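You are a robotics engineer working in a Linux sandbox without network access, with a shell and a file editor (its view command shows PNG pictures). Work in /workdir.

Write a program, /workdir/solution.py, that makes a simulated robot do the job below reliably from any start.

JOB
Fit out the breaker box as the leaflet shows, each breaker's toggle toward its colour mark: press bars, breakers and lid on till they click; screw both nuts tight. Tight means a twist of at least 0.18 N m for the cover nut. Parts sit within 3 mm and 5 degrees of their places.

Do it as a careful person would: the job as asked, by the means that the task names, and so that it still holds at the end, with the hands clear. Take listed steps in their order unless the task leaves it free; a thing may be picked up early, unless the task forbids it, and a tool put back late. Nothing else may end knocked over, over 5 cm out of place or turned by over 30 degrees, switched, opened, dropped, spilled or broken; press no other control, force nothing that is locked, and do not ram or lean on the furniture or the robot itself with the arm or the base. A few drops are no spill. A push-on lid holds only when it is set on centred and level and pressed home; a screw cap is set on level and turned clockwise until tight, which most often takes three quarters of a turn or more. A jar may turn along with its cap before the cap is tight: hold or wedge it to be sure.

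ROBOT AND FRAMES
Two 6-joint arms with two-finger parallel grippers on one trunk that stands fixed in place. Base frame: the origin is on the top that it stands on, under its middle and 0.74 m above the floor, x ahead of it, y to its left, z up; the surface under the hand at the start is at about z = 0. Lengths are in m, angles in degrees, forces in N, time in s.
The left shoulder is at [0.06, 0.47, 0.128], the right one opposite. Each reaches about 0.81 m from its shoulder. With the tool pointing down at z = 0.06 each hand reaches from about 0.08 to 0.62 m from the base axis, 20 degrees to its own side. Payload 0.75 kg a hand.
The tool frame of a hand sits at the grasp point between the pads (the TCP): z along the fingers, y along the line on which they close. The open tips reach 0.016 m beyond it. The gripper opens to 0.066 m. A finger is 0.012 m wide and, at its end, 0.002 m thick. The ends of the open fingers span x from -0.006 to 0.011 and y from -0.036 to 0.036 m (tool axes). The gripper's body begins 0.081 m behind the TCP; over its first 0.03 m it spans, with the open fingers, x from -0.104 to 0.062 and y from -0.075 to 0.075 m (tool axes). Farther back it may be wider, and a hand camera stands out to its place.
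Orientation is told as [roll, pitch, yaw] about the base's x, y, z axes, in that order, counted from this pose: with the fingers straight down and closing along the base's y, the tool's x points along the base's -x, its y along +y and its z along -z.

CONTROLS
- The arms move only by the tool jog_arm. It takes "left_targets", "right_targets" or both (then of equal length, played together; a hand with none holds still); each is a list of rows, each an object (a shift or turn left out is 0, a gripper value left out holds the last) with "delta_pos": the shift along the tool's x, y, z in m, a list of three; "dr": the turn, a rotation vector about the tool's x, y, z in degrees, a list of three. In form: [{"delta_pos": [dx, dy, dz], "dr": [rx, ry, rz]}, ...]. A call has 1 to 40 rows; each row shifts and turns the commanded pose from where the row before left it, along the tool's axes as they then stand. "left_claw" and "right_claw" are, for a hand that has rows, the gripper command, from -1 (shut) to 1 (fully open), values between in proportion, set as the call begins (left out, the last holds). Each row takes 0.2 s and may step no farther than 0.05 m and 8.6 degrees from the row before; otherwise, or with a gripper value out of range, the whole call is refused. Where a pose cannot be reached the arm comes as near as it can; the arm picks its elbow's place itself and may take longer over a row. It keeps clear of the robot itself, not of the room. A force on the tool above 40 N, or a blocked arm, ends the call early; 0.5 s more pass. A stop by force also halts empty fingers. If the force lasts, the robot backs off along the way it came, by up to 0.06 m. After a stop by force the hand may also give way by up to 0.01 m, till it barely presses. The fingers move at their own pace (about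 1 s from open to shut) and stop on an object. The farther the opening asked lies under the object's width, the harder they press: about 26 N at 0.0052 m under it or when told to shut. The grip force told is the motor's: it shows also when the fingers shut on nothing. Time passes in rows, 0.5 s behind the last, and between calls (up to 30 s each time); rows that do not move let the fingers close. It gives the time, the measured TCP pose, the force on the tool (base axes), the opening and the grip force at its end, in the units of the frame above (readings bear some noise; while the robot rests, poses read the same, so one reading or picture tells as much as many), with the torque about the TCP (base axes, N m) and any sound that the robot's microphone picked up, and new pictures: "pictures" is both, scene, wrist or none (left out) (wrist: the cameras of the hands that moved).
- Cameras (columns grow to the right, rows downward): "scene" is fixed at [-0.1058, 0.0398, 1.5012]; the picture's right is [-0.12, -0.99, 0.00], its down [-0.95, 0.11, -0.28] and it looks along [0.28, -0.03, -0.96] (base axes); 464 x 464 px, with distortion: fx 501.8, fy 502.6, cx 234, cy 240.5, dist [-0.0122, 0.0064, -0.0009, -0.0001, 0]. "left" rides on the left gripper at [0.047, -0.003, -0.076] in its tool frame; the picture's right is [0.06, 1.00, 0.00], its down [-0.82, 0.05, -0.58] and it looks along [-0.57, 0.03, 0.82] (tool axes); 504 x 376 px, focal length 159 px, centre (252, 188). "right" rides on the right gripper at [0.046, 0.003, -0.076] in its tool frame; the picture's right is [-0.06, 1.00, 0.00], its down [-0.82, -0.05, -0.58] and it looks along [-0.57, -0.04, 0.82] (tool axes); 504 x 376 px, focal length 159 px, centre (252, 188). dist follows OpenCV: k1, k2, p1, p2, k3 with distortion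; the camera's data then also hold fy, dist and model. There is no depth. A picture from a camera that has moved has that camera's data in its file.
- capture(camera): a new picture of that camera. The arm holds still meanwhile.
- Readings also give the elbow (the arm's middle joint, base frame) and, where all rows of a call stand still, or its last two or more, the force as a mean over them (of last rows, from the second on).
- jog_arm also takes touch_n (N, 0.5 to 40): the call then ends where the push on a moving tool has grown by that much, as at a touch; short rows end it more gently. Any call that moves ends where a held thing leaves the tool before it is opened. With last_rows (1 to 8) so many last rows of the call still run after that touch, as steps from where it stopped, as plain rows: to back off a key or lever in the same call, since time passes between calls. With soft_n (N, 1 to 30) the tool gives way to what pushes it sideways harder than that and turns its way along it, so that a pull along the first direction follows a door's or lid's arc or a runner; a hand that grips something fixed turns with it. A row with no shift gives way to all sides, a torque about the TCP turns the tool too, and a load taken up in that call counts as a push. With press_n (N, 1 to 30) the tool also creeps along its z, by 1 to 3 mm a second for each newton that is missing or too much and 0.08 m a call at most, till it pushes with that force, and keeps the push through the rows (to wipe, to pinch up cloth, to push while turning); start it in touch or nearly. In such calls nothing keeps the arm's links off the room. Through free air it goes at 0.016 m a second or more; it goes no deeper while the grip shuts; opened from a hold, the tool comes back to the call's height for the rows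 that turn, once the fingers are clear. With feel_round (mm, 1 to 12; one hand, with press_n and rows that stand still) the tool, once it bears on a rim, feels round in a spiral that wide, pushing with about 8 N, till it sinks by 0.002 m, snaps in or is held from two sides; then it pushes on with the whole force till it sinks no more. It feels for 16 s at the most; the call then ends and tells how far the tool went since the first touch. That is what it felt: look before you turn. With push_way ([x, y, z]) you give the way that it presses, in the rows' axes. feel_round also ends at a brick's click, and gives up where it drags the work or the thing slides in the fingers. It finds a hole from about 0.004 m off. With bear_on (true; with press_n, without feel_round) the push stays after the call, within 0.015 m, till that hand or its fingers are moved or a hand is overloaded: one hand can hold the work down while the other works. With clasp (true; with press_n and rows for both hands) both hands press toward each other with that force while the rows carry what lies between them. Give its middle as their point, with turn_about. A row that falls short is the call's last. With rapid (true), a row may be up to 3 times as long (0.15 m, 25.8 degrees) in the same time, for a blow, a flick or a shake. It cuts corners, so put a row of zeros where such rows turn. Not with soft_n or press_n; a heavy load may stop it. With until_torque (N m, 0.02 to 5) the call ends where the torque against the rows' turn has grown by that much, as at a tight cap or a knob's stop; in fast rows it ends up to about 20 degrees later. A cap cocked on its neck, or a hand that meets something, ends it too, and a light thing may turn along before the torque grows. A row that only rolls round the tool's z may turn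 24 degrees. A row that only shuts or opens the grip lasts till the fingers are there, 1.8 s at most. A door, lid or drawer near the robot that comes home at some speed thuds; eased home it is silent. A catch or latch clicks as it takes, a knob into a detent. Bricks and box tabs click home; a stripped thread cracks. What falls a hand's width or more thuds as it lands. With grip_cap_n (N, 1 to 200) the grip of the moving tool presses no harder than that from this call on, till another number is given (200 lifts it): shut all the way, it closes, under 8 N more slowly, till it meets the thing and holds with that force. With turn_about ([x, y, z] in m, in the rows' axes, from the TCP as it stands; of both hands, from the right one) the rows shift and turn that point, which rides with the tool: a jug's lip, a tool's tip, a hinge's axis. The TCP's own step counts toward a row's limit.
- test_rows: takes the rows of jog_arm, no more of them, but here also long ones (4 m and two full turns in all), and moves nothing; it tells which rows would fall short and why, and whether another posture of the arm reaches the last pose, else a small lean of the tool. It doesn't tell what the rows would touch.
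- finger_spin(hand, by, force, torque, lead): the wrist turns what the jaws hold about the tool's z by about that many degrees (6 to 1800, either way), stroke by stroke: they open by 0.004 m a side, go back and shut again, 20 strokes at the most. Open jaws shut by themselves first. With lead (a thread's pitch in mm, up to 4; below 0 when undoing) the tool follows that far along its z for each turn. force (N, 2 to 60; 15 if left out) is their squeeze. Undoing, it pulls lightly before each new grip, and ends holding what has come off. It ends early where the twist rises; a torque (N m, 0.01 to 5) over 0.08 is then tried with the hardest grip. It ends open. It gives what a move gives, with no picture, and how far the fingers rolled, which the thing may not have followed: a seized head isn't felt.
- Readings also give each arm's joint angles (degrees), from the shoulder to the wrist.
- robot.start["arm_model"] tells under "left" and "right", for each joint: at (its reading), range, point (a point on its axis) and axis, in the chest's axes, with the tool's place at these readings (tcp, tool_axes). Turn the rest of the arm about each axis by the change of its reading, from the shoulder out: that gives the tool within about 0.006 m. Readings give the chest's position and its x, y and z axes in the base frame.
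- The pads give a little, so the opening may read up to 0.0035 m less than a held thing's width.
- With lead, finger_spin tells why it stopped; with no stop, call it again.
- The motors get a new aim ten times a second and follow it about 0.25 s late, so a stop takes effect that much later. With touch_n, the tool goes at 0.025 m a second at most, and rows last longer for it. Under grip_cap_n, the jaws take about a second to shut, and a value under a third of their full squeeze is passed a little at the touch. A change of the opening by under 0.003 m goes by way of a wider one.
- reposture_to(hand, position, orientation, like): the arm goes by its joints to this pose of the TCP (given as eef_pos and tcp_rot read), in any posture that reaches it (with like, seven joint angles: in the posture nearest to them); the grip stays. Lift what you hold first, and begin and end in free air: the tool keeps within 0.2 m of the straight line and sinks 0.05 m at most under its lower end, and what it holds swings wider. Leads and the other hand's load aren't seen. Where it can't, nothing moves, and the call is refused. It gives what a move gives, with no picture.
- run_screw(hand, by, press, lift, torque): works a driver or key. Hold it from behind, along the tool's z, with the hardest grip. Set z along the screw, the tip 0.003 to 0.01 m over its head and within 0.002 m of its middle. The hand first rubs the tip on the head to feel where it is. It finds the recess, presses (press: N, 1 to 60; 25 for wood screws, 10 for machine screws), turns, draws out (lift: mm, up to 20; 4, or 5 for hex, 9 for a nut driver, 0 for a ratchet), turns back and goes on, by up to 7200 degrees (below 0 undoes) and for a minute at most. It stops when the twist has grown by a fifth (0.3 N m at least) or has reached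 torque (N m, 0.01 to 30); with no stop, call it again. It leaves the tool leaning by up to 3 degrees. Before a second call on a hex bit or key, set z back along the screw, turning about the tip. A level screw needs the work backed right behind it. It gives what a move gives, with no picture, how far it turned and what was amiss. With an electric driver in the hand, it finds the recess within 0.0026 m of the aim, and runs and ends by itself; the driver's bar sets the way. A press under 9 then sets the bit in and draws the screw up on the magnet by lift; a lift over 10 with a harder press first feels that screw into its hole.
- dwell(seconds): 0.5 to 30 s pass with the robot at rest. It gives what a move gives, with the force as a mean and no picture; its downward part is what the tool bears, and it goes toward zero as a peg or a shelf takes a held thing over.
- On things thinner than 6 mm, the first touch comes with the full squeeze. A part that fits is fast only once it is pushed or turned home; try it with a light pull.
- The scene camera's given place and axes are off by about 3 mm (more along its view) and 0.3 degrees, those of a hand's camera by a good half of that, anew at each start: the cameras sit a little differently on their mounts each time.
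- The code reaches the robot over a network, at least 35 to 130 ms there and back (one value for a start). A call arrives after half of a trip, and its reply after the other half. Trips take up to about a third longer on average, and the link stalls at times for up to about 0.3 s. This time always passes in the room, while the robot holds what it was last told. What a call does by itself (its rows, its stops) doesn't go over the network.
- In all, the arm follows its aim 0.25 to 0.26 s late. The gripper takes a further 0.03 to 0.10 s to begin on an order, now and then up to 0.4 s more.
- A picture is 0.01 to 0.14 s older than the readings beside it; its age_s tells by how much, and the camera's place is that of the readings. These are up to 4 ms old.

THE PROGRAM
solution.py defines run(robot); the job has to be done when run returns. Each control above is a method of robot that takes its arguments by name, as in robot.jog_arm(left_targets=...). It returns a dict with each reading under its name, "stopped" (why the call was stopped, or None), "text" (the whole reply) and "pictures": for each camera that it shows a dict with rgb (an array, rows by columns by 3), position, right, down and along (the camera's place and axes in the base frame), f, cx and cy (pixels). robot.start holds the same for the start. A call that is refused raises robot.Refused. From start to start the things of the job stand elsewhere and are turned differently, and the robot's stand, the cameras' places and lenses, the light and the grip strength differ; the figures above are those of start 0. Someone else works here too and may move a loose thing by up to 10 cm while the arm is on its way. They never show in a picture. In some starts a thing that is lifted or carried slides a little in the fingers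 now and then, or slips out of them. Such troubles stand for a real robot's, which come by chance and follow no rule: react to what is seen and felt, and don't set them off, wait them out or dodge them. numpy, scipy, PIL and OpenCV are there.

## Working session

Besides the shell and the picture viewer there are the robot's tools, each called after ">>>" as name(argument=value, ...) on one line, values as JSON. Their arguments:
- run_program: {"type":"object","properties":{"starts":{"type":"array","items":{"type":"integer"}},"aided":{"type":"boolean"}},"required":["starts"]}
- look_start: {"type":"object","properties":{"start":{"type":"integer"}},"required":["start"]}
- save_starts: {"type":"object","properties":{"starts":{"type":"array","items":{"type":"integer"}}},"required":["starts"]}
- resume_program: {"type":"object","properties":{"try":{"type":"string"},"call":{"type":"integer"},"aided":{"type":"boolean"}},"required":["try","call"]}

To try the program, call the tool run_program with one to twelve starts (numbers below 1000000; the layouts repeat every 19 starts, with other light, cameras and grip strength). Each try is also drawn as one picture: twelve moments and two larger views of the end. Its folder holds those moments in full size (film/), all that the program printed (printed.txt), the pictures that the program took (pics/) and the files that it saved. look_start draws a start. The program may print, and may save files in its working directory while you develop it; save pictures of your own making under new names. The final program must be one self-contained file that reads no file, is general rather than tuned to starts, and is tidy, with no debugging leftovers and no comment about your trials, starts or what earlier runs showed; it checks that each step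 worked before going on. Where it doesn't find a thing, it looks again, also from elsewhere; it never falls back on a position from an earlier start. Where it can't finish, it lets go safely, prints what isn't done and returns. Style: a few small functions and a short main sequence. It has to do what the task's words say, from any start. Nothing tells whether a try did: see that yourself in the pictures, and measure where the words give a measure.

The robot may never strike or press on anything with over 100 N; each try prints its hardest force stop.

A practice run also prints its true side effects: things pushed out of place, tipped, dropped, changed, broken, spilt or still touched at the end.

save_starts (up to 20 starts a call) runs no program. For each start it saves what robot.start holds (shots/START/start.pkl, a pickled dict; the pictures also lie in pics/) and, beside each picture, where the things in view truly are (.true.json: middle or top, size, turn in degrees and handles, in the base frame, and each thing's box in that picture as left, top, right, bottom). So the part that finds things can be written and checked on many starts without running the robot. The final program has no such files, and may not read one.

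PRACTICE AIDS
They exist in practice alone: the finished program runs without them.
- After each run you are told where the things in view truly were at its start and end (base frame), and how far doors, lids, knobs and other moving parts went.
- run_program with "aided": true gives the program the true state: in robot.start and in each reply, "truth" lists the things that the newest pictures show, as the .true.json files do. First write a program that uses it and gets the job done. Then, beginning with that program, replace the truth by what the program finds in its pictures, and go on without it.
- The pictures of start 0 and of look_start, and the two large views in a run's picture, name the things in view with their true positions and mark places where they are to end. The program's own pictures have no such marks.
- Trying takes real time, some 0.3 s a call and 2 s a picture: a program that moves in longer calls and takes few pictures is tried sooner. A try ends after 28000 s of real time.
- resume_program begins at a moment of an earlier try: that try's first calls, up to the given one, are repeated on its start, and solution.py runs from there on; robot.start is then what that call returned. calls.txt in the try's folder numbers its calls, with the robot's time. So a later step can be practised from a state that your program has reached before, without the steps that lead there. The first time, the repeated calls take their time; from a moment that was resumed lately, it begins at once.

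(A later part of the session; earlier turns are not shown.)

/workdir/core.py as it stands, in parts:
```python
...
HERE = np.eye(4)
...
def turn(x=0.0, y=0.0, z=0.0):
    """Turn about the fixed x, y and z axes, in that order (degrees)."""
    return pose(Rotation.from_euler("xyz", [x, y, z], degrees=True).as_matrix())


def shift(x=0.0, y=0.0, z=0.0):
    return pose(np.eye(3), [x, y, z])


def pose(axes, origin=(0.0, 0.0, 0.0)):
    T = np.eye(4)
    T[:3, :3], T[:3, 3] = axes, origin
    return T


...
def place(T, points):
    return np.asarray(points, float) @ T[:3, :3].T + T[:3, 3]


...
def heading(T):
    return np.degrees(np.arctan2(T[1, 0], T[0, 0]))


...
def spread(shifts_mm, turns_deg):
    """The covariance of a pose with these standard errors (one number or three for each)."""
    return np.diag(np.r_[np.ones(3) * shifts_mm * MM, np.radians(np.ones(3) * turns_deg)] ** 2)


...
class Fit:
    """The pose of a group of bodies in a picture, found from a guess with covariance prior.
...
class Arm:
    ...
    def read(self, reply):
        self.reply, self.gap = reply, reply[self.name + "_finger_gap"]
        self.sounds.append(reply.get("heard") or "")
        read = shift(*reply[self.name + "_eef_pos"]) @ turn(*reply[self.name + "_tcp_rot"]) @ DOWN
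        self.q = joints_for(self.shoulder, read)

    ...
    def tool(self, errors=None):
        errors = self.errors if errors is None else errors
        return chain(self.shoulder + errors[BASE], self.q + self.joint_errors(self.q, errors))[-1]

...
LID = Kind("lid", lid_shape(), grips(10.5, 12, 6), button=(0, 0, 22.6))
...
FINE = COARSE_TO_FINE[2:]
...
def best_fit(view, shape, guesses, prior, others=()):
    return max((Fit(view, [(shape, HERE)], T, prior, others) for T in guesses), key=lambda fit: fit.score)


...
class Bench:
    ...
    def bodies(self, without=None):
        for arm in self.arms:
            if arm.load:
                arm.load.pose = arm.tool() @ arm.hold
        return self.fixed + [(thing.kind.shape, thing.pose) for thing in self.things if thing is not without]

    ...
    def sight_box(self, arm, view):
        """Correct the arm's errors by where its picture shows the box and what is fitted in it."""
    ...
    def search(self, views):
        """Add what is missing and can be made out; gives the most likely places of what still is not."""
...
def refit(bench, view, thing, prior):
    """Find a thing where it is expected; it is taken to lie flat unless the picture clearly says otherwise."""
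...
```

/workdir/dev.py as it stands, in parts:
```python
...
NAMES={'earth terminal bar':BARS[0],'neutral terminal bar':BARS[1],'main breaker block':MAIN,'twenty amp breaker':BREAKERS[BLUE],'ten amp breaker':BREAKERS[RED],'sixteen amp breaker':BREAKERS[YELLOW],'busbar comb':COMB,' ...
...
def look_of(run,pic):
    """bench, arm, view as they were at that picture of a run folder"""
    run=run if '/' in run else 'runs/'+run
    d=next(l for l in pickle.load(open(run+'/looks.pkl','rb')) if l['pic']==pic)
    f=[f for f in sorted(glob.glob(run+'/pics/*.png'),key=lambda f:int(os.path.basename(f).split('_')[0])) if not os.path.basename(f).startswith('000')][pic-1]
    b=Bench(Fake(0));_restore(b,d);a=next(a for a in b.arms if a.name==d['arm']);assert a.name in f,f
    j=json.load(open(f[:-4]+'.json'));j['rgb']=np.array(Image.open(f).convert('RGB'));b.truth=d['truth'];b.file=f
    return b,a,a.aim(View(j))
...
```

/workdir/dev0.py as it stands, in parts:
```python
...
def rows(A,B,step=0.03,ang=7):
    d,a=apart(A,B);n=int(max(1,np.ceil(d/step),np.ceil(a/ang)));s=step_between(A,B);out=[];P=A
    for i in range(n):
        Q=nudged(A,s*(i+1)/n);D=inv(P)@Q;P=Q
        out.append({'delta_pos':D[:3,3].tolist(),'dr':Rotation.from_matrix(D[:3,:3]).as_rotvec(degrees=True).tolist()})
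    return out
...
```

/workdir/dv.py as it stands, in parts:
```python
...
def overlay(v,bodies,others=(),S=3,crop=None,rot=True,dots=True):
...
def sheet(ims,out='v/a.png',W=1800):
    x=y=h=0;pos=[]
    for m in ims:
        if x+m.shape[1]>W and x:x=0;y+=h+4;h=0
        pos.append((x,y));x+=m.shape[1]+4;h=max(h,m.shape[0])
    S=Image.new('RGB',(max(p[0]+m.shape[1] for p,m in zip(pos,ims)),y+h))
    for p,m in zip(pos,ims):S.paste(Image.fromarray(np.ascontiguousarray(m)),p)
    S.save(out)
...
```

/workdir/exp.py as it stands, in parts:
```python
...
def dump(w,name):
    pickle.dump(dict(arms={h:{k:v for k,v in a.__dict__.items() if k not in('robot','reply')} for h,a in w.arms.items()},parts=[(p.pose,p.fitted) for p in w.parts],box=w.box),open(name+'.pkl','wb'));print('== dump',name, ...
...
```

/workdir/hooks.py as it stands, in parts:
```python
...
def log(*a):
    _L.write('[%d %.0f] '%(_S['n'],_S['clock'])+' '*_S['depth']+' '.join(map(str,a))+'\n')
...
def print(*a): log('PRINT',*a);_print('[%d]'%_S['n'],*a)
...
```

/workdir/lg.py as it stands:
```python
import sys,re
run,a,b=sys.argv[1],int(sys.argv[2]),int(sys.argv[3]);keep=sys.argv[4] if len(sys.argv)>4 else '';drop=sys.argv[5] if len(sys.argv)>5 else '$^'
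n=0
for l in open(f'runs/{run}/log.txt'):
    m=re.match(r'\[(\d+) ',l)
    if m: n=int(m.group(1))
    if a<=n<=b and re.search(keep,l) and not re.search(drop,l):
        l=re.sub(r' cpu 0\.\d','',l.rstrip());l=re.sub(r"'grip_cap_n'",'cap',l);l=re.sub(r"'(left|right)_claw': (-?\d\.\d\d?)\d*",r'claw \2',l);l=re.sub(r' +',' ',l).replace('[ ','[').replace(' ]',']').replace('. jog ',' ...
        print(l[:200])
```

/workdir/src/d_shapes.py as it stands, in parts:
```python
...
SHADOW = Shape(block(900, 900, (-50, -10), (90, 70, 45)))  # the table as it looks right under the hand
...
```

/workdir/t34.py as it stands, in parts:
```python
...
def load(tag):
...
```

```bash
cd /workdir && python3 lg.py 029_start95 680 835 'sink|check_hold|sight|plan|refit|!!|PRINT|STEP|look_at|STOCK|look pic' | cut -c1-170; echo; python3 lg.py 029_start99 0 900 'STEP (10|11)' ; python3 lg.py 029_start99 0 900 'check_hold|sink|STEP' | sed -n '/STEP 10/,/STEP 11/p' | cut -c1-140
```

```text
[682 1082] > look_at_seat
[683 1082] look pic 137 right [266.4 -154.9 138] yaw 35.4 tilt 0.1
[683 1082] sight True 0.69 n1714 [0.4 0.9 0.2] [0.1 -0.1 -0.1]
[683 1082] < look_at_seat 0.61 [0.9 -0.7 -5.8] [0.2 -0.6 -0] | true-est [0.5 4 -6.2] yaw 172 tilt 0 cpu 1.1
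[683 1082] ==== STEP 14 lid open 0 cpu 123
[683 1082] < plan lid left cost 0.5 lean 10 w 12 final True from [382 184.2 10.8] yaw -99.0 tilt 1.1 to [263.5 -28 87.9] yaw -180.0 tilt 0.0
[686 1094] look pic 138 left [381.9 184 89.6] yaw 170.7 tilt 11.3
[686 1094] refit lid 0.00 (0.01) [0 0 0] [0 0 0] | true-est [0.2 45.9 -1.1] yaw 78 tilt 0
[686 1094] !! pick_up the lid is not where it was
[686 1094] PRINT Mishap: the lid is not where it was.
[690 1102] look pic 139 left [449.8 41.5 148.9] yaw 89.7 tilt 9.8
[692 1104] look pic 140 left [281.7 42.4 150.9] yaw 89.8 tilt 0.1
[694 1106] look pic 141 left [278.8 153.2 153] yaw 89.9 tilt 0.1
[696 1109] look pic 142 left [449.1 150.9 148.4] yaw 90.1 tilt 0.3
[698 1111] look pic 143 left [449.7 259.5 150.8] yaw 89.8 tilt 0.2
[700 1114] look pic 144 left [280.8 264 152.8] yaw 90.2 tilt 0.3
[702 1116] look pic 145 left [279.2 371.5 148.4] yaw 90.0 tilt 0.4
[704 1118] look pic 146 left [447.9 373.9 150.6] yaw 89.7 tilt 0.3
 STOCK lid [379.5 266.3 10.7] yaw 70.1 tilt 1.1 | true-est [3.7 3.8 -1] yaw 70 tilt 0 cpu 4.6
[704 1118] < plan lid left cost 0.5 lean 10 w 12 final True from [379.5 266.3 10.7] yaw -109.9 tilt 1.1 to [263.5 -28 87.9] yaw -180.0 tilt 0.0
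[706 1127] look pic 147 left [381.9 265.9 89.1] yaw 159.8 tilt 10.9
[706 1127] refit lid 0.26 (0.26) [1.3 -0.4 -3] [-0.3 0.8 -0.3] | true-est [2.2 4.1 2] yaw 70 tilt 0
[709 1129] look pic 148 left [383.4 264.8 56.7] yaw 159.7 tilt 10.1
[709 1129] refit lid 0.33 (0.33) [-0.7 0.2 1.4] [0.2 0.3 -0] | true-est [2.8 3.9 0.6] yaw 70 tilt 0
[714 1136] look pic 149 left [383 265.8 81] yaw 160.1 tilt 9.7
[714 1136] < check_hold m-0.05 slid 0.8 far 0.39 | true-est [5.5 3 -0.8] yaw 70 tilt 1
[716 1140] look pic 150 left [267.3 -31.3 147.9] yaw 90.6 tilt 9.1
[716 1140] sight True 0.69 n1545 [0.9 0.5 -0.1] [0 -0 0.3]
[716 1140] < check_hold m0.04 slid 0.0 far 0.64 | true-est [0.8 0.9 -1.6] yaw 0 tilt 1
[720 1144] look pic 151 left [261.2 -30.8 131.1] yaw 90.4 tilt 9.4
[720 1144] sight True 0.68 n1708 [0.2 0.3 0.3] [-0 0 0.1]
[720 1144] < check_hold m0.12 slid 0.0 far 0.62 | true-est [0.8 0.8 -1.2] yaw 0 tilt 1
[726 1152] < sink h 4.6 off [-0.1 -0.8 4.6] [-0.7 -0.3 0.1]
[729 1154] look pic 152 left [263.3 -29.8 125.7] yaw 90.7 tilt 9.9
[729 1154] sight True 0.66 n1679 [0.1 -0.1 0.1] [-0 0 0.1]
[729 1154] < check_hold m0.07 slid 0.0 far 0.46 | true-est [0.8 0.3 -1.6] yaw -1 tilt 3
[735 1162] < sink h 9.6 off [0 -1.8 9.6] [-0.7 -0.3 -0.2]
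[744 1170] < sink h 9.5 off [-0.4 -0.8 9.5] [-0.7 -0.2 -0.1]
[751 1178] < sink h 9.5 off [1.1 -0.4 9.5] [-0.6 -0.2 0]
[754 1180] look pic 153 left [263.9 -31.7 129.3] yaw 90.5 tilt 9.5
[754 1180] sight True 0.65 n1705 [-0.1 0.2 0] [0 0 0.1]
[754 1180] < check_hold m0.07 slid 4.7 far 0.45 | true-est [0.3 1.4 -1.6] yaw 0 tilt 4
[757 1185] < sink h 8.3 off [1.2 0.6 8.3] [-0.7 -0.4 0.2]
[765 1194] < sink h 4.6 off [0.4 -1.4 4.6] [-0.7 -0.4 -0.1]
[770 1199] < sink h 4.5 off [-0.4 -0.2 4.5] [-0.2 -0 -0.2]
[773 1201] look pic 154 left [263.9 -28.4 132.8] yaw 91.0 tilt 12.3
[773 1201] sight True 0.67 n1664 [0.1 0.4 0.3] [0 0 0.1]
[773 1201] < check_hold m0.07 slid 0.1 far 0.51 | true-est [1.2 0.7 -1.3] yaw 0 tilt 3
[778 1208] < sink h 4.4 off [0.8 -1.4 4.4] [-0.5 -0.2 -0]
[787 1217] < sink h 4.7 off [-0.6 -1.6 4.7] [-0.2 0.1 -0.1]
[796 1226] < sink h 4.5 off [1.7 0.2 4.5] [-0.6 -0.5 -0.1]
[799 1228] look pic 155 left [263.1 -27.7 131] yaw 90.7 tilt 14.2
[799 1228] sight True 0.66 n1748 [-0.4 -0 -0.2] [0 0.1 0.1]
[799 1228] < check_hold m0.07 slid 0.0 far 0.50 | true-est [1.2 1.1 -0.9] yaw 0 tilt 3
[806 1236] < sink h 4.3 off [-1 -3.1 4.3] [-0.5 -0.1 -0.1]
[813 1244] < sink h 4.2 off [1.5 -0.2 4.2] [-0.7 -0.2 -0.2]
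[820 1252] < sink h 4.1 off [0 -1 4.1] [-0.7 -0.3 -0]
[823 1253] look pic 156 left [263.4 -32.2 127.8] yaw 90.8 tilt 14.0
[823 1253] sight True 0.66 n1807 [-0.2 0 0.3] [-0 0 0.1]
[823 1253] < check_hold m0.07 slid 0.2 far 0.50 | true-est [1.9 1.1 -1.4] yaw 0 tilt 4
[828 1261] < sink h 0.0 off [0 1 0.9] [0.2 0.1 -0.2]

[453 713] ==== STEP 10 comb open 0 cpu 99
[588 891] ==== STEP 11 cover open 0 cpu 114
[453 713] ==== STEP 10 comb open 0 cpu 99
[464 727] < check_hold m-0.05 slid 0.1 far 0.51 | true-est [1.8 -6.6 -4.5] yaw 0 tilt 1
[466 735] < check_hold m0.04 slid 0.0 far 0.46 | true-est [1.5 -2.5 -4.6] yaw -180 tilt 1
[470 738] < check_hold m0.12 slid 0.0 far 0.34 | true-est [1.5 -2.6 -4.3] yaw -180 tilt 1
[474 745] < sink h 5.4 off [0.7 -0.7 5.4] [-0.6 -0.4 0.2]
[477 747] < check_hold m0.07 slid 0.0 far 0.20 | true-est [1.7 -2.8 -4.4] yaw -180 tilt 1
[480 752] < sink h 5.6 off [0.1 -0.1 5.6] [-0.1 -0.2 -0.2]
[485 758] < sink h 5.7 off [0.2 0 5.7] [-0.2 -0.2 0.1]
[494 767] < sink h 5.8 off [-0 0.8 5.8] [-0.1 -0.3 0.1]
[497 768] < check_hold m0.07 slid 0.0 far 0.21 | true-est [1.1 -2 -4.7] yaw -180 tilt 0
[505 778] < sink h 4.6 off [1.5 -0.5 4.6] [-0.6 -0.7 0.4]
[588 891] ==== STEP 11 cover open 0 cpu 114
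```

```bash
cd /workdir && cat > t82.py <<'E'
exec(open('dev.py').read())
ims=[]
for pic in (148,149,150,152):
    b,a,v=look_of('029_start95',pic)
    th=a.load or next(t for t in b.things if t.kind is LID)
    if pic>149: b.sight_box(a,v)
    b.bodies()
    if pic==148: refit(b,v,th,spread(1.5,1.5))
    ims.append(overlay(v,[(th.kind.shape,th.pose)],b.bodies(th),S=2,crop=(130,0,380,376)))
sheet(ims,W=2100)
E
python3 t82.py
```

```text
(no output)
```

View /workdir/v/a.png

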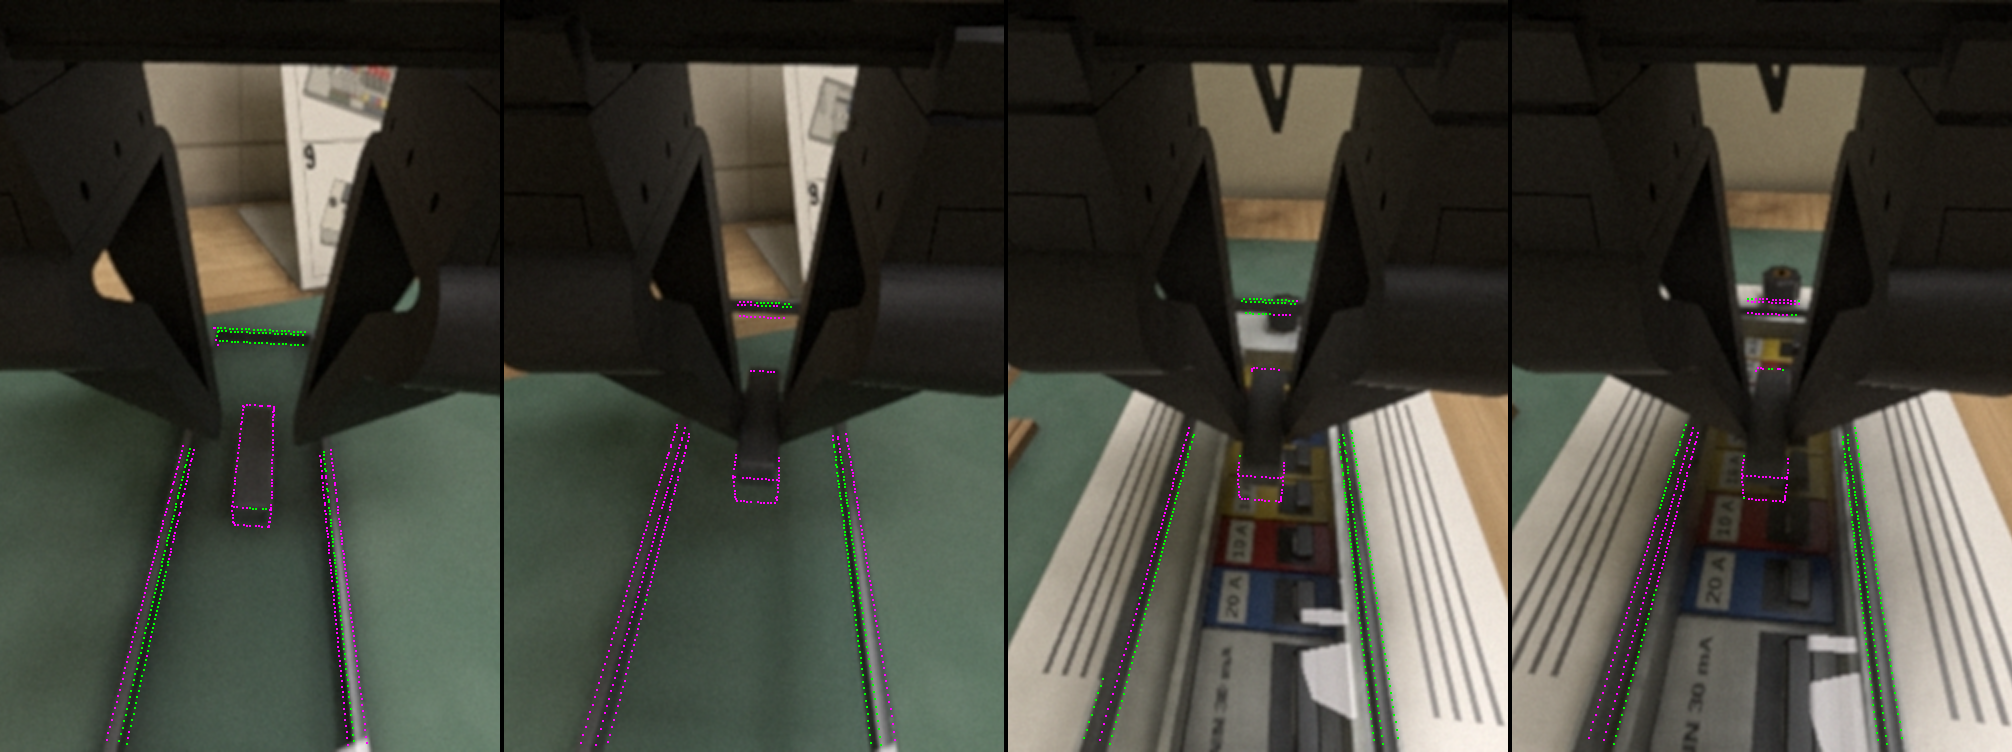

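```bash
cd /workdir && python3 lg.py 029_start95 707 714 | cut -c1-150; python3 lg.py 028_start80 828 837 | cut -c1-150; python3 lg.py 027_start74 0 2000 | sed -n '/STEP 14/,/< pick_up/p' | tail -12 | cut -c1-150
```

```text
[707 1128] l 1 [385.7 269.2 87.7] F [-6 2 -2] Tz -0.01 gap 23.9
[708 1129] l 3 [386.3 268.3 56] F [1 -1 3] Tz 0.01 gap 23.9
[708 1129] < settle True [0.4 -0.3 -1] [0 0.2 -0.1]
[709 1129] look pic 148 left [383.4 264.8 56.7] yaw 159.7 tilt 10.1
[709 1129] refit lid 0.33 (0.33) [-0.7 0.2 1.4] [0.2 0.3 -0] | true-est [2.8 3.9 0.6] yaw 70 tilt 0
[710 1131] l 4 [383.3 269.6 39.3] F [1 -1 3] Tz 0.01 gap 23.9
[711 1132] l 2 [385.2 269 37.6] F [-8 4 8] Tz 0.02 gap 23.9
[712 1134] l 3 {claw -1.0} [386.5 268.4 37.6] F [-6 4 6] Tz 0.06 gap 10.8
[713 1136] l 8 [385.8 269.3 80.4] F [-1 1 -6] Tz -0.04 gap 10.8
[714 1136] look pic 149 left [383 265.8 81] yaw 160.1 tilt 9.7
[714 1136] < check_hold m-0.05 slid 0.8 far 0.39 | true-est [5.5 3 -0.8] yaw 70 tilt 1
[714 1136] < pick_up True cpu 1.0
[714 1136] > insert
[828 1328] l 1 [289.7 304 82.1] F [-1 1 2] Tz -0.03 gap 24.4
[829 1330] l 3 [287.9 303 53.4] F [2 -1 4] Tz 0.01 gap 24.4
[830 1331] l 1 [290 302.5 52.7] F [2 -0 1] Tz 0.01 gap 24.4
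[831 1332] l 1 [290 302.2 52.8] F [1 -0 -2] Tz -0.02 gap 24.4
[831 1332] < settle False [-0.1 -0.4 -4.2] [0.1 -0 -0.3]
[832 1332] look pic 148 left [285.2 291 52.5] yaw -179.8 tilt 0.2
[832 1332] refit lid 0.42 (0.42) [-0.5 0.2 0.7] [0.1 0.4 -0] | true-est [4.6 11.4 0.8] yaw -90 tilt 0
[833 1333] l 3 [288.4 303.3 36.8] F [2 -2 4] Tz 0.0 gap 24.4
[834 1334] l 1 [289.2 302.4 36] F [-8 6 12] Tz -0.05 gap 24.1
[835 1336] l 3 {claw -1.0} [291 301.8 36] F [-5 4 14] Tz -0.06 gap 10.9
[836 1338] l 8 [290 302.5 80.5] F [-0 1 -6] Tz -0.03 gap 10.9
[837 1338] look pic 149 left [285.2 291.2 80.3] yaw -179.4 tilt 0.5
[837 1338] < check_hold m-0.05 slid 1.0 far 0.43 | true-est [6.1 11.8 0.3] yaw -89 tilt 1
[837 1338] < pick_up True
[837 1338] > insert
[628 1099] l 1 [377.3 284.7 90.5] F [-6 3 -2] Tz -0.01 gap 24.2
[629 1100] l 3 [377.5 285.3 58.2] F [2 -1 3] Tz 0.0 gap 24.2
[629 1100] < settle True [-0.5 0.3 -0.4] [0.1 -0.1 0.2]
[630 1100] look pic 129 left [376.4 290.9 56.6] yaw -180.0 tilt 0.2
[630 1100] refit lid 0.42 (0.42) [-0.3 -0.1 0.4] [-0 0.2 0] | true-est [1.9 -3.6 0.8] yaw 90 tilt 0
[631 1102] l 4 [377 285.9 39.9] F [1 0 3] Tz -0.06 gap 24.2
[632 1103] l 2 [378.9 284.9 36.7] F [-8 4 6] Tz 0.03 gap 24.4
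[633 1104] l 3 {claw -1.0} [380.1 284.4 37] F [-6 3 5] Tz -0.02 gap 10.9
[634 1106] l 8 [379.8 284.1 82.9] F [-1 0 -5] Tz -0.06 gap 10.9
[635 1106] look pic 130 left [378.8 290 81.3] yaw -180.0 tilt 0.4
[635 1106] < check_hold m-0.05 slid 0.8 far 0.42 | true-est [3.3 -3.9 -0.9] yaw 91 tilt 0
[635 1106] < pick_up True cpu 1.1
```

```bash
cd /workdir && cat > t90.py <<'E'
import re,glob,sys,numpy as np,collections
np.set_printoptions(suppress=True,linewidth=200,precision=1)
def vec(s): return np.array([float(x) for x in re.findall(r'-?\d+\.?\d*',s)])
D=collections.defaultdict(list)
for f in sorted(glob.glob('runs/02[5-9]_start*/log.txt')):
    J=[];inp=False
    for l in open(f):
        if '< plan' in l: kind=l.split('< plan')[1].split(' cost')[0].split()[-2];yaw=float(l.split('yaw')[1].split()[0]);lean=float(l.split('lean')[1].split()[0])
        if re.search(r'look pic \d',l): first=True
        if ' refit ' in l and 'true-est' in l and first: last=vec(l.split('true-est')[1].split(']')[0]);first=False
        m=re.search(r'\. jog ([lr]) \d+ .*?\[([^\]]*)\] F \[([^\]]*)\]',l)
        if m: J.append((vec(m.group(2)),vec(m.group(3))))
        if '< check_hold m-0.05' in l and 'true-est' in l:
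            d=vec(l.split('true-est')[1].split(']')[0])-last;ax=np.array([-np.sin(np.radians(yaw)),np.cos(np.radians(yaw))])
            D[kind].append((J[-2][1][2],J[-2][0][2],np.linalg.norm((J[-2][0]-J[-3][0])[:2]),abs(d[:2]@ax),lean,last[2]))
for k,v in D.items():
    A=np.array(v);print(k,len(A),'Fz pct',np.percentile(A[:,0],[10,50,75,90,100]),'move in grip',np.percentile(A[:,2],[50,90,100]),'err',np.percentile(A[:,3],[50,90,100]))
A=np.array(D['lid']);print(A[np.argsort(A[:,0])].T)
E
python3 t90.py
```

```text
bar 125 Fz pct [ 0.  5.  7.  8. 11.] move in grip [0.4 1.  3.2] err [0.3 0.9 2.6]
block 66 Fz pct [ 1.  6.  8. 11. 15.] move in grip [0.4 0.8 1.3] err [0.3 0.6 1.1]
breaker 403 Fz pct [ 2.  6.  9. 10. 14.] move in grip [0.4 0.9 2.1] err [0.3 0.6 1.2]
comb 57 Fz pct [0.  3.  5.  7.4 9. ] move in grip [0.6 1.6 2.5] err [0.4 1.2 2. ]
cover 58 Fz pct [ 2.  6.  8.  9. 13.] move in grip [0.3 0.8 1.3] err [0.3 0.6 0.8]
nut 120 Fz pct [ 1.   5.5  7.   8.1 11. ] move in grip [0.5 1.3 3.8] err [0.4 1.2 2. ]
lid 55 Fz pct [ 5.  10.  14.  15.2 20. ] move in grip [0.8 1.4 1.9] err [0.4 1.4 2.8]
[[ 0.   3.   3.   4.   5.   5.   5.   6.   6.   6.   6.   6.   7.   7.   8.   8.   9.   9.   9.   9.   9.   9.   9.  10.  10.  10.  10.  10.  10.  10.  11.  11.  11.  11.  12.  12.  12.  12.  13.
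  13.  14.  14.  14.  14.  14.  14.  14.  14.  14.  16.  17.  17.  17.  18.  20. ]
 [39.3 37.8 36.  35.8 34.4 37.5 37.  36.6 36.  36.8 38.7 37.6 36.5 36.1 37.5 36.3 36.  36.9 37.4 36.4 36.8 36.8 38.1 36.9 36.9 36.9 35.5 36.9 36.  34.4 37.2 38.8 34.3 36.  36.9 36.9 36.9 35.9 36.8
  36.5 36.5 36.  36.  36.2 36.  35.9 36.2 36.1 38.2 35.9 36.  35.8 35.9 36.  36.1]
 [ 0.7  1.6  1.4  1.4  0.8  1.7  1.3  0.5  1.5  0.6  0.4  1.4  1.4  0.   1.6  0.7  0.4  0.4  0.4  0.4  0.8  0.9  0.6  0.7  0.4  1.   1.3  1.1  1.   0.1  1.   0.1  1.2  0.5  0.9  0.2  1.4  0.3  0.6
   0.9  1.3  0.2  1.9  0.3  0.8  0.7  0.4  0.9  0.9  0.6  1.1  0.4  1.3  0.4  1.2]
 [ 0.   1.   0.   0.9  0.6  1.4  1.4  0.9  0.8  0.1  1.1  2.8  0.6  0.4  0.6  0.2  0.4  0.3  0.1  0.8  0.2  0.6  0.6  0.3  0.8  0.2  0.2  0.6  0.   1.7  1.4  2.1  0.1  0.4  0.3  0.4  0.2  0.1  0.3
   0.7  0.3  0.6  1.5  0.3  0.2  0.9  0.1  0.3  0.2  0.1  0.   0.1  0.4  0.3  0. ]
 [25.   0.   0.   0.  25.  10.   0.   0.   0.   5.  25.  10.   0.   0.  10.   0.   0.   0.   5.   5.   0.   5.   0.   5.  10.   0.   0.   5.   0.  25.  10.  25.  25.   0.   5.   5.  10.   0.   5.
   0.   5.   0.   0.   0.   0.   0.   0.   0.   5.   0.   0.   0.   0.   0.   0. ]
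 [-0.   0.4  0.2 -0.3  0.7 -1.1  0.8 -0.5  0.2 -2.2  0.1  0.6  0.2  0.6 -0.5 -0.2 -0.2  0.6  0.4 -0.5 -0.  -0.3  0.9 -2.1 -1.2 -0.3 -2.  -0.3  0.9  0.6 -0.8 -0.1  0.8 -0.1 -0.1  3.7 -0.2 -0.2 -0.2
   0.   0.2  0.2  0.8  0.6 -0.4  1.3  0.8  0.4  0.7  0.4  1.   0.8  0.5  0.6  1. ]]
```

```bash
cd /workdir && python3 lg.py 029_start99 453 590 'plan|refit|look_at|press|HEARD|look pic|!!' | cut -c1-170; grep -h "STOCK comb" runs/029_start*/log.txt | cut -c1-120; grep -h "refit comb" runs/029_start*/log.txt | cut -c1-140 | sed 's/  */ /g'
```

```text
[453 713] < plan comb left cost 2.9 lean 10 w 6 final True from [457.4 80.7 11.4] yaw 0.1 tilt 2.3 to [303.4 79.1 50] yaw -179.9 tilt 0.0
[455 718] look pic 103 left [459.6 83.8 96.3] yaw -89.8 tilt 9.3
[455 718] refit comb 0.58 (0.58) [0.9 1.1 3.6] [-1.4 -1.9 0] | true-est [1.7 -6.8 -3.5] yaw 0 tilt 0
[459 721] look pic 104 left [457.4 88.3 64.1] yaw -90.0 tilt 10.1
[459 721] refit comb 0.58 (0.58) [0.3 0 0.2] [0 0.1 0.1] | true-est [1.3 -6.8 -3.7] yaw 0 tilt 0
[464 727] look pic 105 left [457.4 89.6 88.9] yaw -89.9 tilt 9.6
[466 735] look pic 106 left [303.7 72.5 115.3] yaw 90.3 tilt 11.1
[470 738] look pic 107 left [303.2 72.3 95.1] yaw 89.9 tilt 11.4
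[476 747] l 2 [305.5 66 86.7] F [-5 8 -4] Tz 0.0 gap 5.1 HEARD pop, pop, pop, pop, pop
[477 747] look pic 108 left [303.7 72.4 86.4] yaw 90.4 tilt 11.4
[497 768] look pic 109 left [301.9 73.8 88.9] yaw 90.2 tilt 11.9
[501 772] l 1 [303.4 68.7 86.3] F [3 -7 0] Tz -0.09 gap 5.1 HEARD pop, pop, pop
[503 775] l 6 [303.9 68.3 82.7] F [0 -6 6] Tz 0.02 gap 5.1 HEARD snap
[509 784] > look_at_seat
[510 784] look pic 110 left [304.3 76.2 122.3] yaw 90.7 tilt 11.4
[512 788] look pic 111 left [313.2 69.2 132.9] yaw 131.5 tilt 11.2
[512 788] < look_at_seat 0.31 [0.5 1.6 1] [-0.1 0 0.2] | true-est [1.6 -1.1 2.5] yaw -180 tilt 1 cpu 1.8
[512 788] > press yellow breaker y0 push 0
[514 792] look pic 112 left [275.5 79.8 125.2] yaw -179.8 tilt 0.3
[519 798] l 4 [273.9 73.7 98.8] F [-2 3 9] Tz 0.02 gap 0.0 HEARD snap
[521 801] > press yellow breaker y-18 push 0
[523 803] look pic 113 left [274.3 60 131.2] yaw 179.6 tilt 0.7
[528 809] l 5 [273.6 55.5 98.7] F [-2 2 8] Tz 0.01 gap 0.0 HEARD snap
[530 813] > press red breaker y18 push 0
[532 815] look pic 114 left [275.1 97.2 127.3] yaw 179.9 tilt 0.5
[537 821] l 4 [273.9 92.5 99] F [1 1 8] Tz 0.01 gap 0.0 HEARD snap
[539 824] > press blue breaker y-36 push 0
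[541 826] look pic 115 left [272.7 42 130.1] yaw 179.8 tilt 0.2
[545 832] l 4 [274.9 38.5 98.9] F [-0 -2 12] Tz 0.0 gap 0.0 HEARD snap
[547 835] > press blue breaker y36 push 0
[549 837] look pic 116 left [274.9 116.5 126.8] yaw 179.8 tilt 0.3
[553 843] l 5 [274.2 110.4 98.8] F [-2 2 12] Tz 0.0 gap 0.0 HEARD snap
[555 846] > press red breaker y-55 push 0
[557 848] look pic 117 left [275.3 24.4 130.6] yaw -179.7 tilt 0.3
[561 854] l 5 [273.7 19 98.9] F [-2 -1 12] Tz 0.03 gap 0.0 HEARD snap
[562 856] l 6 [273.7 19.3 105] F [3 -8 -2] Tz 0.01 gap 0.0 HEARD pop
[563 858] > press red breaker y-55 push 0
[565 860] look pic 118 left [275.9 22.4 129] yaw 180.0 tilt 0.9
[569 865] l 4 [273.9 19.7 98.9] F [0 -0 11] Tz 0.0 gap 0.0 HEARD snap
[571 868] > press blue breaker y-36 push 0
[573 870] look pic 119 left [273.8 41.7 127.6] yaw 179.9 tilt 0.6
[580 880] > press yellow breaker y-73 push 0
[582 881] look pic 120 left [273.8 7.4 128.5] yaw 180.0 tilt 0.3
[586 888] l 10 [273.9 1.2 99] F [-6 10 6] Tz 0.01 gap 0.0 HEARD snap
[588 891] < plan cover left cost 1.1 lean 0 w 52 final True from [351.1 523 10] yaw -85.3 tilt 0.4 to [263.4 79 22.5] yaw -179.9 tilt 0.0
[590 895] look pic 121 left [264.8 73.8 152.2] yaw 90.2 tilt 0.4
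      STOCK comb [456.1  77.1  10.9] yaw -0.1 tilt 2.9 | true-est [ 3.4 -1.9  0.6] yaw 0 tilt 0
      STOCK comb [456.9 -24.3  11.3] yaw 0.3 tilt 2.9 | true-est [ 2.5 -0.5  0.2] yaw 0 tilt 0
      STOCK comb [456.2  27.   10.2] yaw 0.1 tilt 1.0 | true-est [ 3.6 -2.   1.3] yaw 0 tilt 0
      STOCK comb [456.2  27.   10.2] yaw 0.1 tilt 1.0 | true-est [ 3.6 -2.   1.3] yaw 0 tilt 0
      STOCK comb [509.7  21.2  11.1] yaw -0.0 tilt 2.5 | true-est [0.8 3.9 0.5] yaw 0 tilt 0
      STOCK comb [460.1  75.   11.6] yaw 0.2 tilt 2.4 | true-est [-0.5  0.3 -0. ] yaw 0 tilt 0
      STOCK comb [502.6 -23.1  10.7] yaw -0.5 tilt 1.2 | true-est [ 7.6 -2.1  0.8] yaw 0 tilt 0
      STOCK comb [512.3  67.9  10.2] yaw -0.0 tilt 0.6 | true-est [-2.2  7.   1.3] yaw 0 tilt 0
      STOCK comb [509.5 -74.6  11.4] yaw 0.4 tilt 1.5 | true-est [ 0.6 -0.1  0.1] yaw 0 tilt 0
      STOCK comb [502.2  24.6  11.8] yaw 0.8 tilt 2.2 | true-est [ 8.   0.8 -0.3] yaw 0 tilt 0
      STOCK comb [457.  -29.4  10.2] yaw 0.1 tilt 2.0 | true-est [2.6 4.3 1.3] yaw 0 tilt 0
      STOCK comb [516.1 -76.3  10.1] yaw 0.0 tilt 0.4 | true-est [-6.2  1.2  1.4] yaw 0 tilt 0
      STOCK comb [457.4  80.7  11.4] yaw 0.1 tilt 2.3 | true-est [ 2.2 -5.4  0.1] yaw 0 tilt 0
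      STOCK comb [457.4  80.7  11.4] yaw 0.1 tilt 2.3 | true-est [ 2.2 -5.4  0.1] yaw 0 tilt 0
[512 820] refit comb 0.58 (0.58) [ 2. 1.2 -0.3] [-1. -2.8 0. ] | true-est [ 2. -3.4 0.8] yaw 0 tilt 0
[515 823] refit comb 0.54 (0.54) [-0.1 -1. 0.6] [-0. -0. 0.1] | true-est [ 2. -2.4 0.2] yaw 0 tilt 0
[72 157] refit comb 0.58 (0.58) [-0.3 0.8 1.2] [-1.2 -2.7 -0. ] | true-est [ 3.4 -1.5 -0.9] yaw 0 tilt 0
[297 485] refit comb 0.60 (0.60) [ 2.3 -0.9 -0.1] [-0. 0.2 -0. ] | true-est [ 1.1 -0.6 -0.8] yaw 0 tilt 0
[300 487] refit comb 0.58 (0.58) [ 0.5 -0.2 0.2] [ 0. -0.2 -0.1] | true-est [ 0.7 -0.4 -1. ] yaw 0 tilt 0
[368 578] refit comb 0.57 (0.57) [-0.1 -1.5 1.6] [ 0.4 -1. -0. ] | true-est [ 3.9 -0.5 -0.3] yaw 0 tilt 0
[371 581] refit comb 0.54 (0.54) [-0.2 0.3 0.1] [ 0. -0. -0.] | true-est [ 4. -0.8 -0.3] yaw 0 tilt 0
[392 688] refit comb 0.60 (0.60) [-0.2 -0.5 -0.6] [-0.4 2.5 -0.2] | true-est [0.5 4.3 1.1] yaw 0 tilt 0
[395 690] refit comb 0.57 (0.57) [ 0.2 0.1 -0. ] [ 0. -0. 0.] | true-est [0.4 4.1 1.1] yaw 0 tilt 0
[355 571] refit comb 0.58 (0.58) [ 1.6 -0.3 -0. ] [-1.5 -2.1 -0.5] | true-est [-1.7 0.3 -0.1] yaw 0 tilt 0
[359 574] refit comb 0.57 (0.57) [-0.6 -0.9 0.1] [-0. 0.1 0.1] | true-est [-1.1 1.2 -0.1] yaw 0 tilt 0
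[437 685] refit comb 0.57 (0.57) [3.6 0.4 3.4] [0.8 0.9 0.9] | true-est [ 3.8 -2.3 -2.6] yaw 0 tilt 0
[442 689] refit comb 0.52 (0.47) [-2.2 -0.9 -0.8] [-0.1 -3. 0.4] | true-est [ 6.7 -1.4 -1.8] yaw 0 tilt 0
[475 820] refit comb 0.60 (0.60) [-0.8 1.3 1.5] [0.4 0.3 0.1] | true-est [-1.5 5.8 -0.2] yaw 0 tilt 0
[478 822] refit comb 0.61 (0.61) [-0. -0. -0.4] [ 0. 0. -0.1] | true-est [-1.5 5.8 0.2] yaw 0 tilt 0
[363 613] refit comb 0.57 (0.57) [-0.5 1.1 -1.1] [-1.5 0.1 -0.3] | true-est [ 1.1 -1.5 1.3] yaw 0 tilt 0
[366 615] refit comb 0.57 (0.57) [-0.1 -0. -0.8] [-0. -0. 0.1] | true-est [ 1.2 -1.5 2. ] yaw 0 tilt 0
[148 251] refit comb 0.49 (0.42) [ 0.1 0. -0.7] [-0.8 -1.7 -0.4] | true-est [8.3 0.6 0.4] yaw 0 tilt 0
[384 606] refit comb 0.57 (0.57) [-0.8 -0.6 1. ] [-1. 2.8 -0.1] | true-est [ 8.5 1. -0.6] yaw 0 tilt 0
[387 608] refit comb 0.56 (0.56) [ 0.3 0.4 -1. ] [-0. 0. 0.1] | true-est [8.2 0.6 0.4] yaw 0 tilt 0
[72 159] refit comb 0.60 (0.60) [1.1 0.8 1.2] [ 0.2 -2.1 -0.2] | true-est [1.9 3.6 0.1] yaw 0 tilt 0
[368 586] refit comb 0.59 (0.59) [ 0.5 0. -1.2] [ 0.1 -0.1 0.2] | true-est [1.4 3.6 1.3] yaw 0 tilt 0
[373 590] refit comb 0.59 (0.59) [-0.1 -0. -1. ] [ 0. 0.1 -0.1] | true-est [1.5 3.6 2.3] yaw 0 tilt 0
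[72 159] refit comb 0.61 (0.61) [-2.2 0.5 0.4] [ 0.3 -0.4 0.1] | true-est [-3.9 0.8 1. ] yaw 0 tilt 0
[98 195] refit comb 0.73 (0.73) [ 1. 1.1 -1.7] [0. 0. 0.] | true-est [-4.8 -0.3 2.7] yaw 0 tilt 0
[298 479] refit comb 0.62 (0.62) [ 0.5 -3.2 -1.8] [-0. -0. -0.2] | true-est [-5.4 2.8 3.5] yaw 0 tilt 0
[301 481] refit comb 0.57 (0.57) [-0.4 0.3 0.7] [ 0. -0. 0.1] | true-est [-5. 2.6 2.8] yaw 0 tilt 0
[455 718] refit comb 0.58 (0.58) [0.9 1.1 3.6] [-1.4 -1.9 0. ] | true-est [ 1.7 -6.8 -3.5] yaw 0 tilt 0
[459 721] refit comb 0.58 (0.58) [0.3 0. 0.2] [0. 0.1 0.1] | true-est [ 1.3 -6.8 -3.7] yaw 0 tilt 0
```

```bash
cd /workdir && cat > t91.py <<'E'
exec(open('dev.py').read())
import re
def refit2(bench, view, thing, prior, zs):
    shape, bodies = thing.kind.shape, bench.bodies(thing)
    fit, others = max(((best_fit(view, shape, [thing.pose], prior, others), others) for others in (bodies, bodies + [(SHADOW, HERE)])),key=lambda pair: pair[0].score)
    if fit.pose[2, 2] > 0.995:
        level = shift(*fit.pose[:2, 3], fit.pose[2,3] if zs is None else thing.pose[2,3]) @ turn(z=heading(fit.pose))
        flat = Fit(view, [(shape, HERE)], level, spread((1.5,1.5,zs or 1.5), (0.4, 0.4, 2)), others, FINE)
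        fit = flat if flat.score > fit.score - 0.04 else fit
    thing.pose=fit.pose;return fit.score
part=int(sys.argv[1]);rows=[]
for f in sorted(glob.glob('runs/02[6-9]_start*/log.txt'))[part::2]:
    run=f[:-8];pics=[]
    for l in open(f):
        if '< plan' in l: kind=l.split('< plan ')[1].split(' cost')[0].rsplit(' ',1)[0];pics=[]
        if re.search(r'look pic \d',l): pics.append(int(l.split('look pic')[1].split()[0]))
        if '< check_hold m-0.05' in l and len(pics)==3 and (kind in ('comb','lid','earth bar','nut','main block')):
            L=[look_of(run,p) for p in pics[:2]];res=[]
            def pick(b,a): return min((t for t in b.things if t.kind.name==kind and not t.step),key=lambda t:np.linalg.norm(t.pose[:2,3]-L[1][1].tool()[:2,3]))
            T0=pick(*L[0][:2]).pose
            for zs in (None,1.5,0.7):
                T=T0
                for (b,a,v),pr in zip(L,(spread(4,4),spread(1.5,1.5))):
                    th=pick(b,a);th.pose=T;s=refit2(b,v,th,pr,zs);T=th.pose
                c=place(T,[0,0,th.kind.shape.high[2]/2]);t=min((t for t in b.truth if NAMES.get(t['name']) is th.kind),key=lambda t:np.linalg.norm(c-t['centre']))
                res.append(np.r_[(t['centre']-c)*1e3,s])
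            rows.append((run,kind,np.array(res)))
pickle.dump(rows,open('rf%d.pkl'%part,'wb'))
E
(OMP_NUM_THREADS=1 timeout 570 python3 t91.py 0 & OMP_NUM_THREADS=1 timeout 570 python3 t91.py 1 & wait); cat > t92.py <<'E'
import pickle,numpy as np
np.set_printoptions(suppress=True,linewidth=200,precision=2)
R=pickle.load(open('rf0.pkl','rb'))+pickle.load(open('rf1.pkl','rb'))
for k in sorted({r[1] for r in R}):
    A=np.array([r[2] for r in R if r[1]==k]);A=A[np.abs(A[:,0,2])<8]
    print(k,len(A),'z mean',A[:,:,2].mean(0),'sd',A[:,:,2].std(0),'max',np.abs(A[:,:,2]).max(0),'score',A[:,:,3].mean(0))
E
python3 t92.py
```

```text
comb 47 z mean [0.2  0.25 0.42] sd [1.87 1.32 0.92] max [3.7  3.16 2.21] score [0.56 0.56 0.56]
earth bar 57 z mean [ 0.01 -0.08 -0.15] sd [1.5  1.16 1.08] max [4.41 4.19 4.22] score [0.37 0.37 0.37]
lid 46 z mean [0.15 0.17 0.17] sd [0.88 0.88 0.82] max [3.69 3.68 3.23] score [0.4 0.4 0.4]
main block 55 z mean [0.57 0.56 0.53] sd [1.75 1.74 1.75] max [5.92 5.89 5.82] score [0.62 0.62 0.62]
nut 102 z mean [ 0.13 -0.2  -0.2 ] sd [1.53 1.11 1.07] max [3.83 3.83 3.83] score [0.4 0.4 0.4]
```

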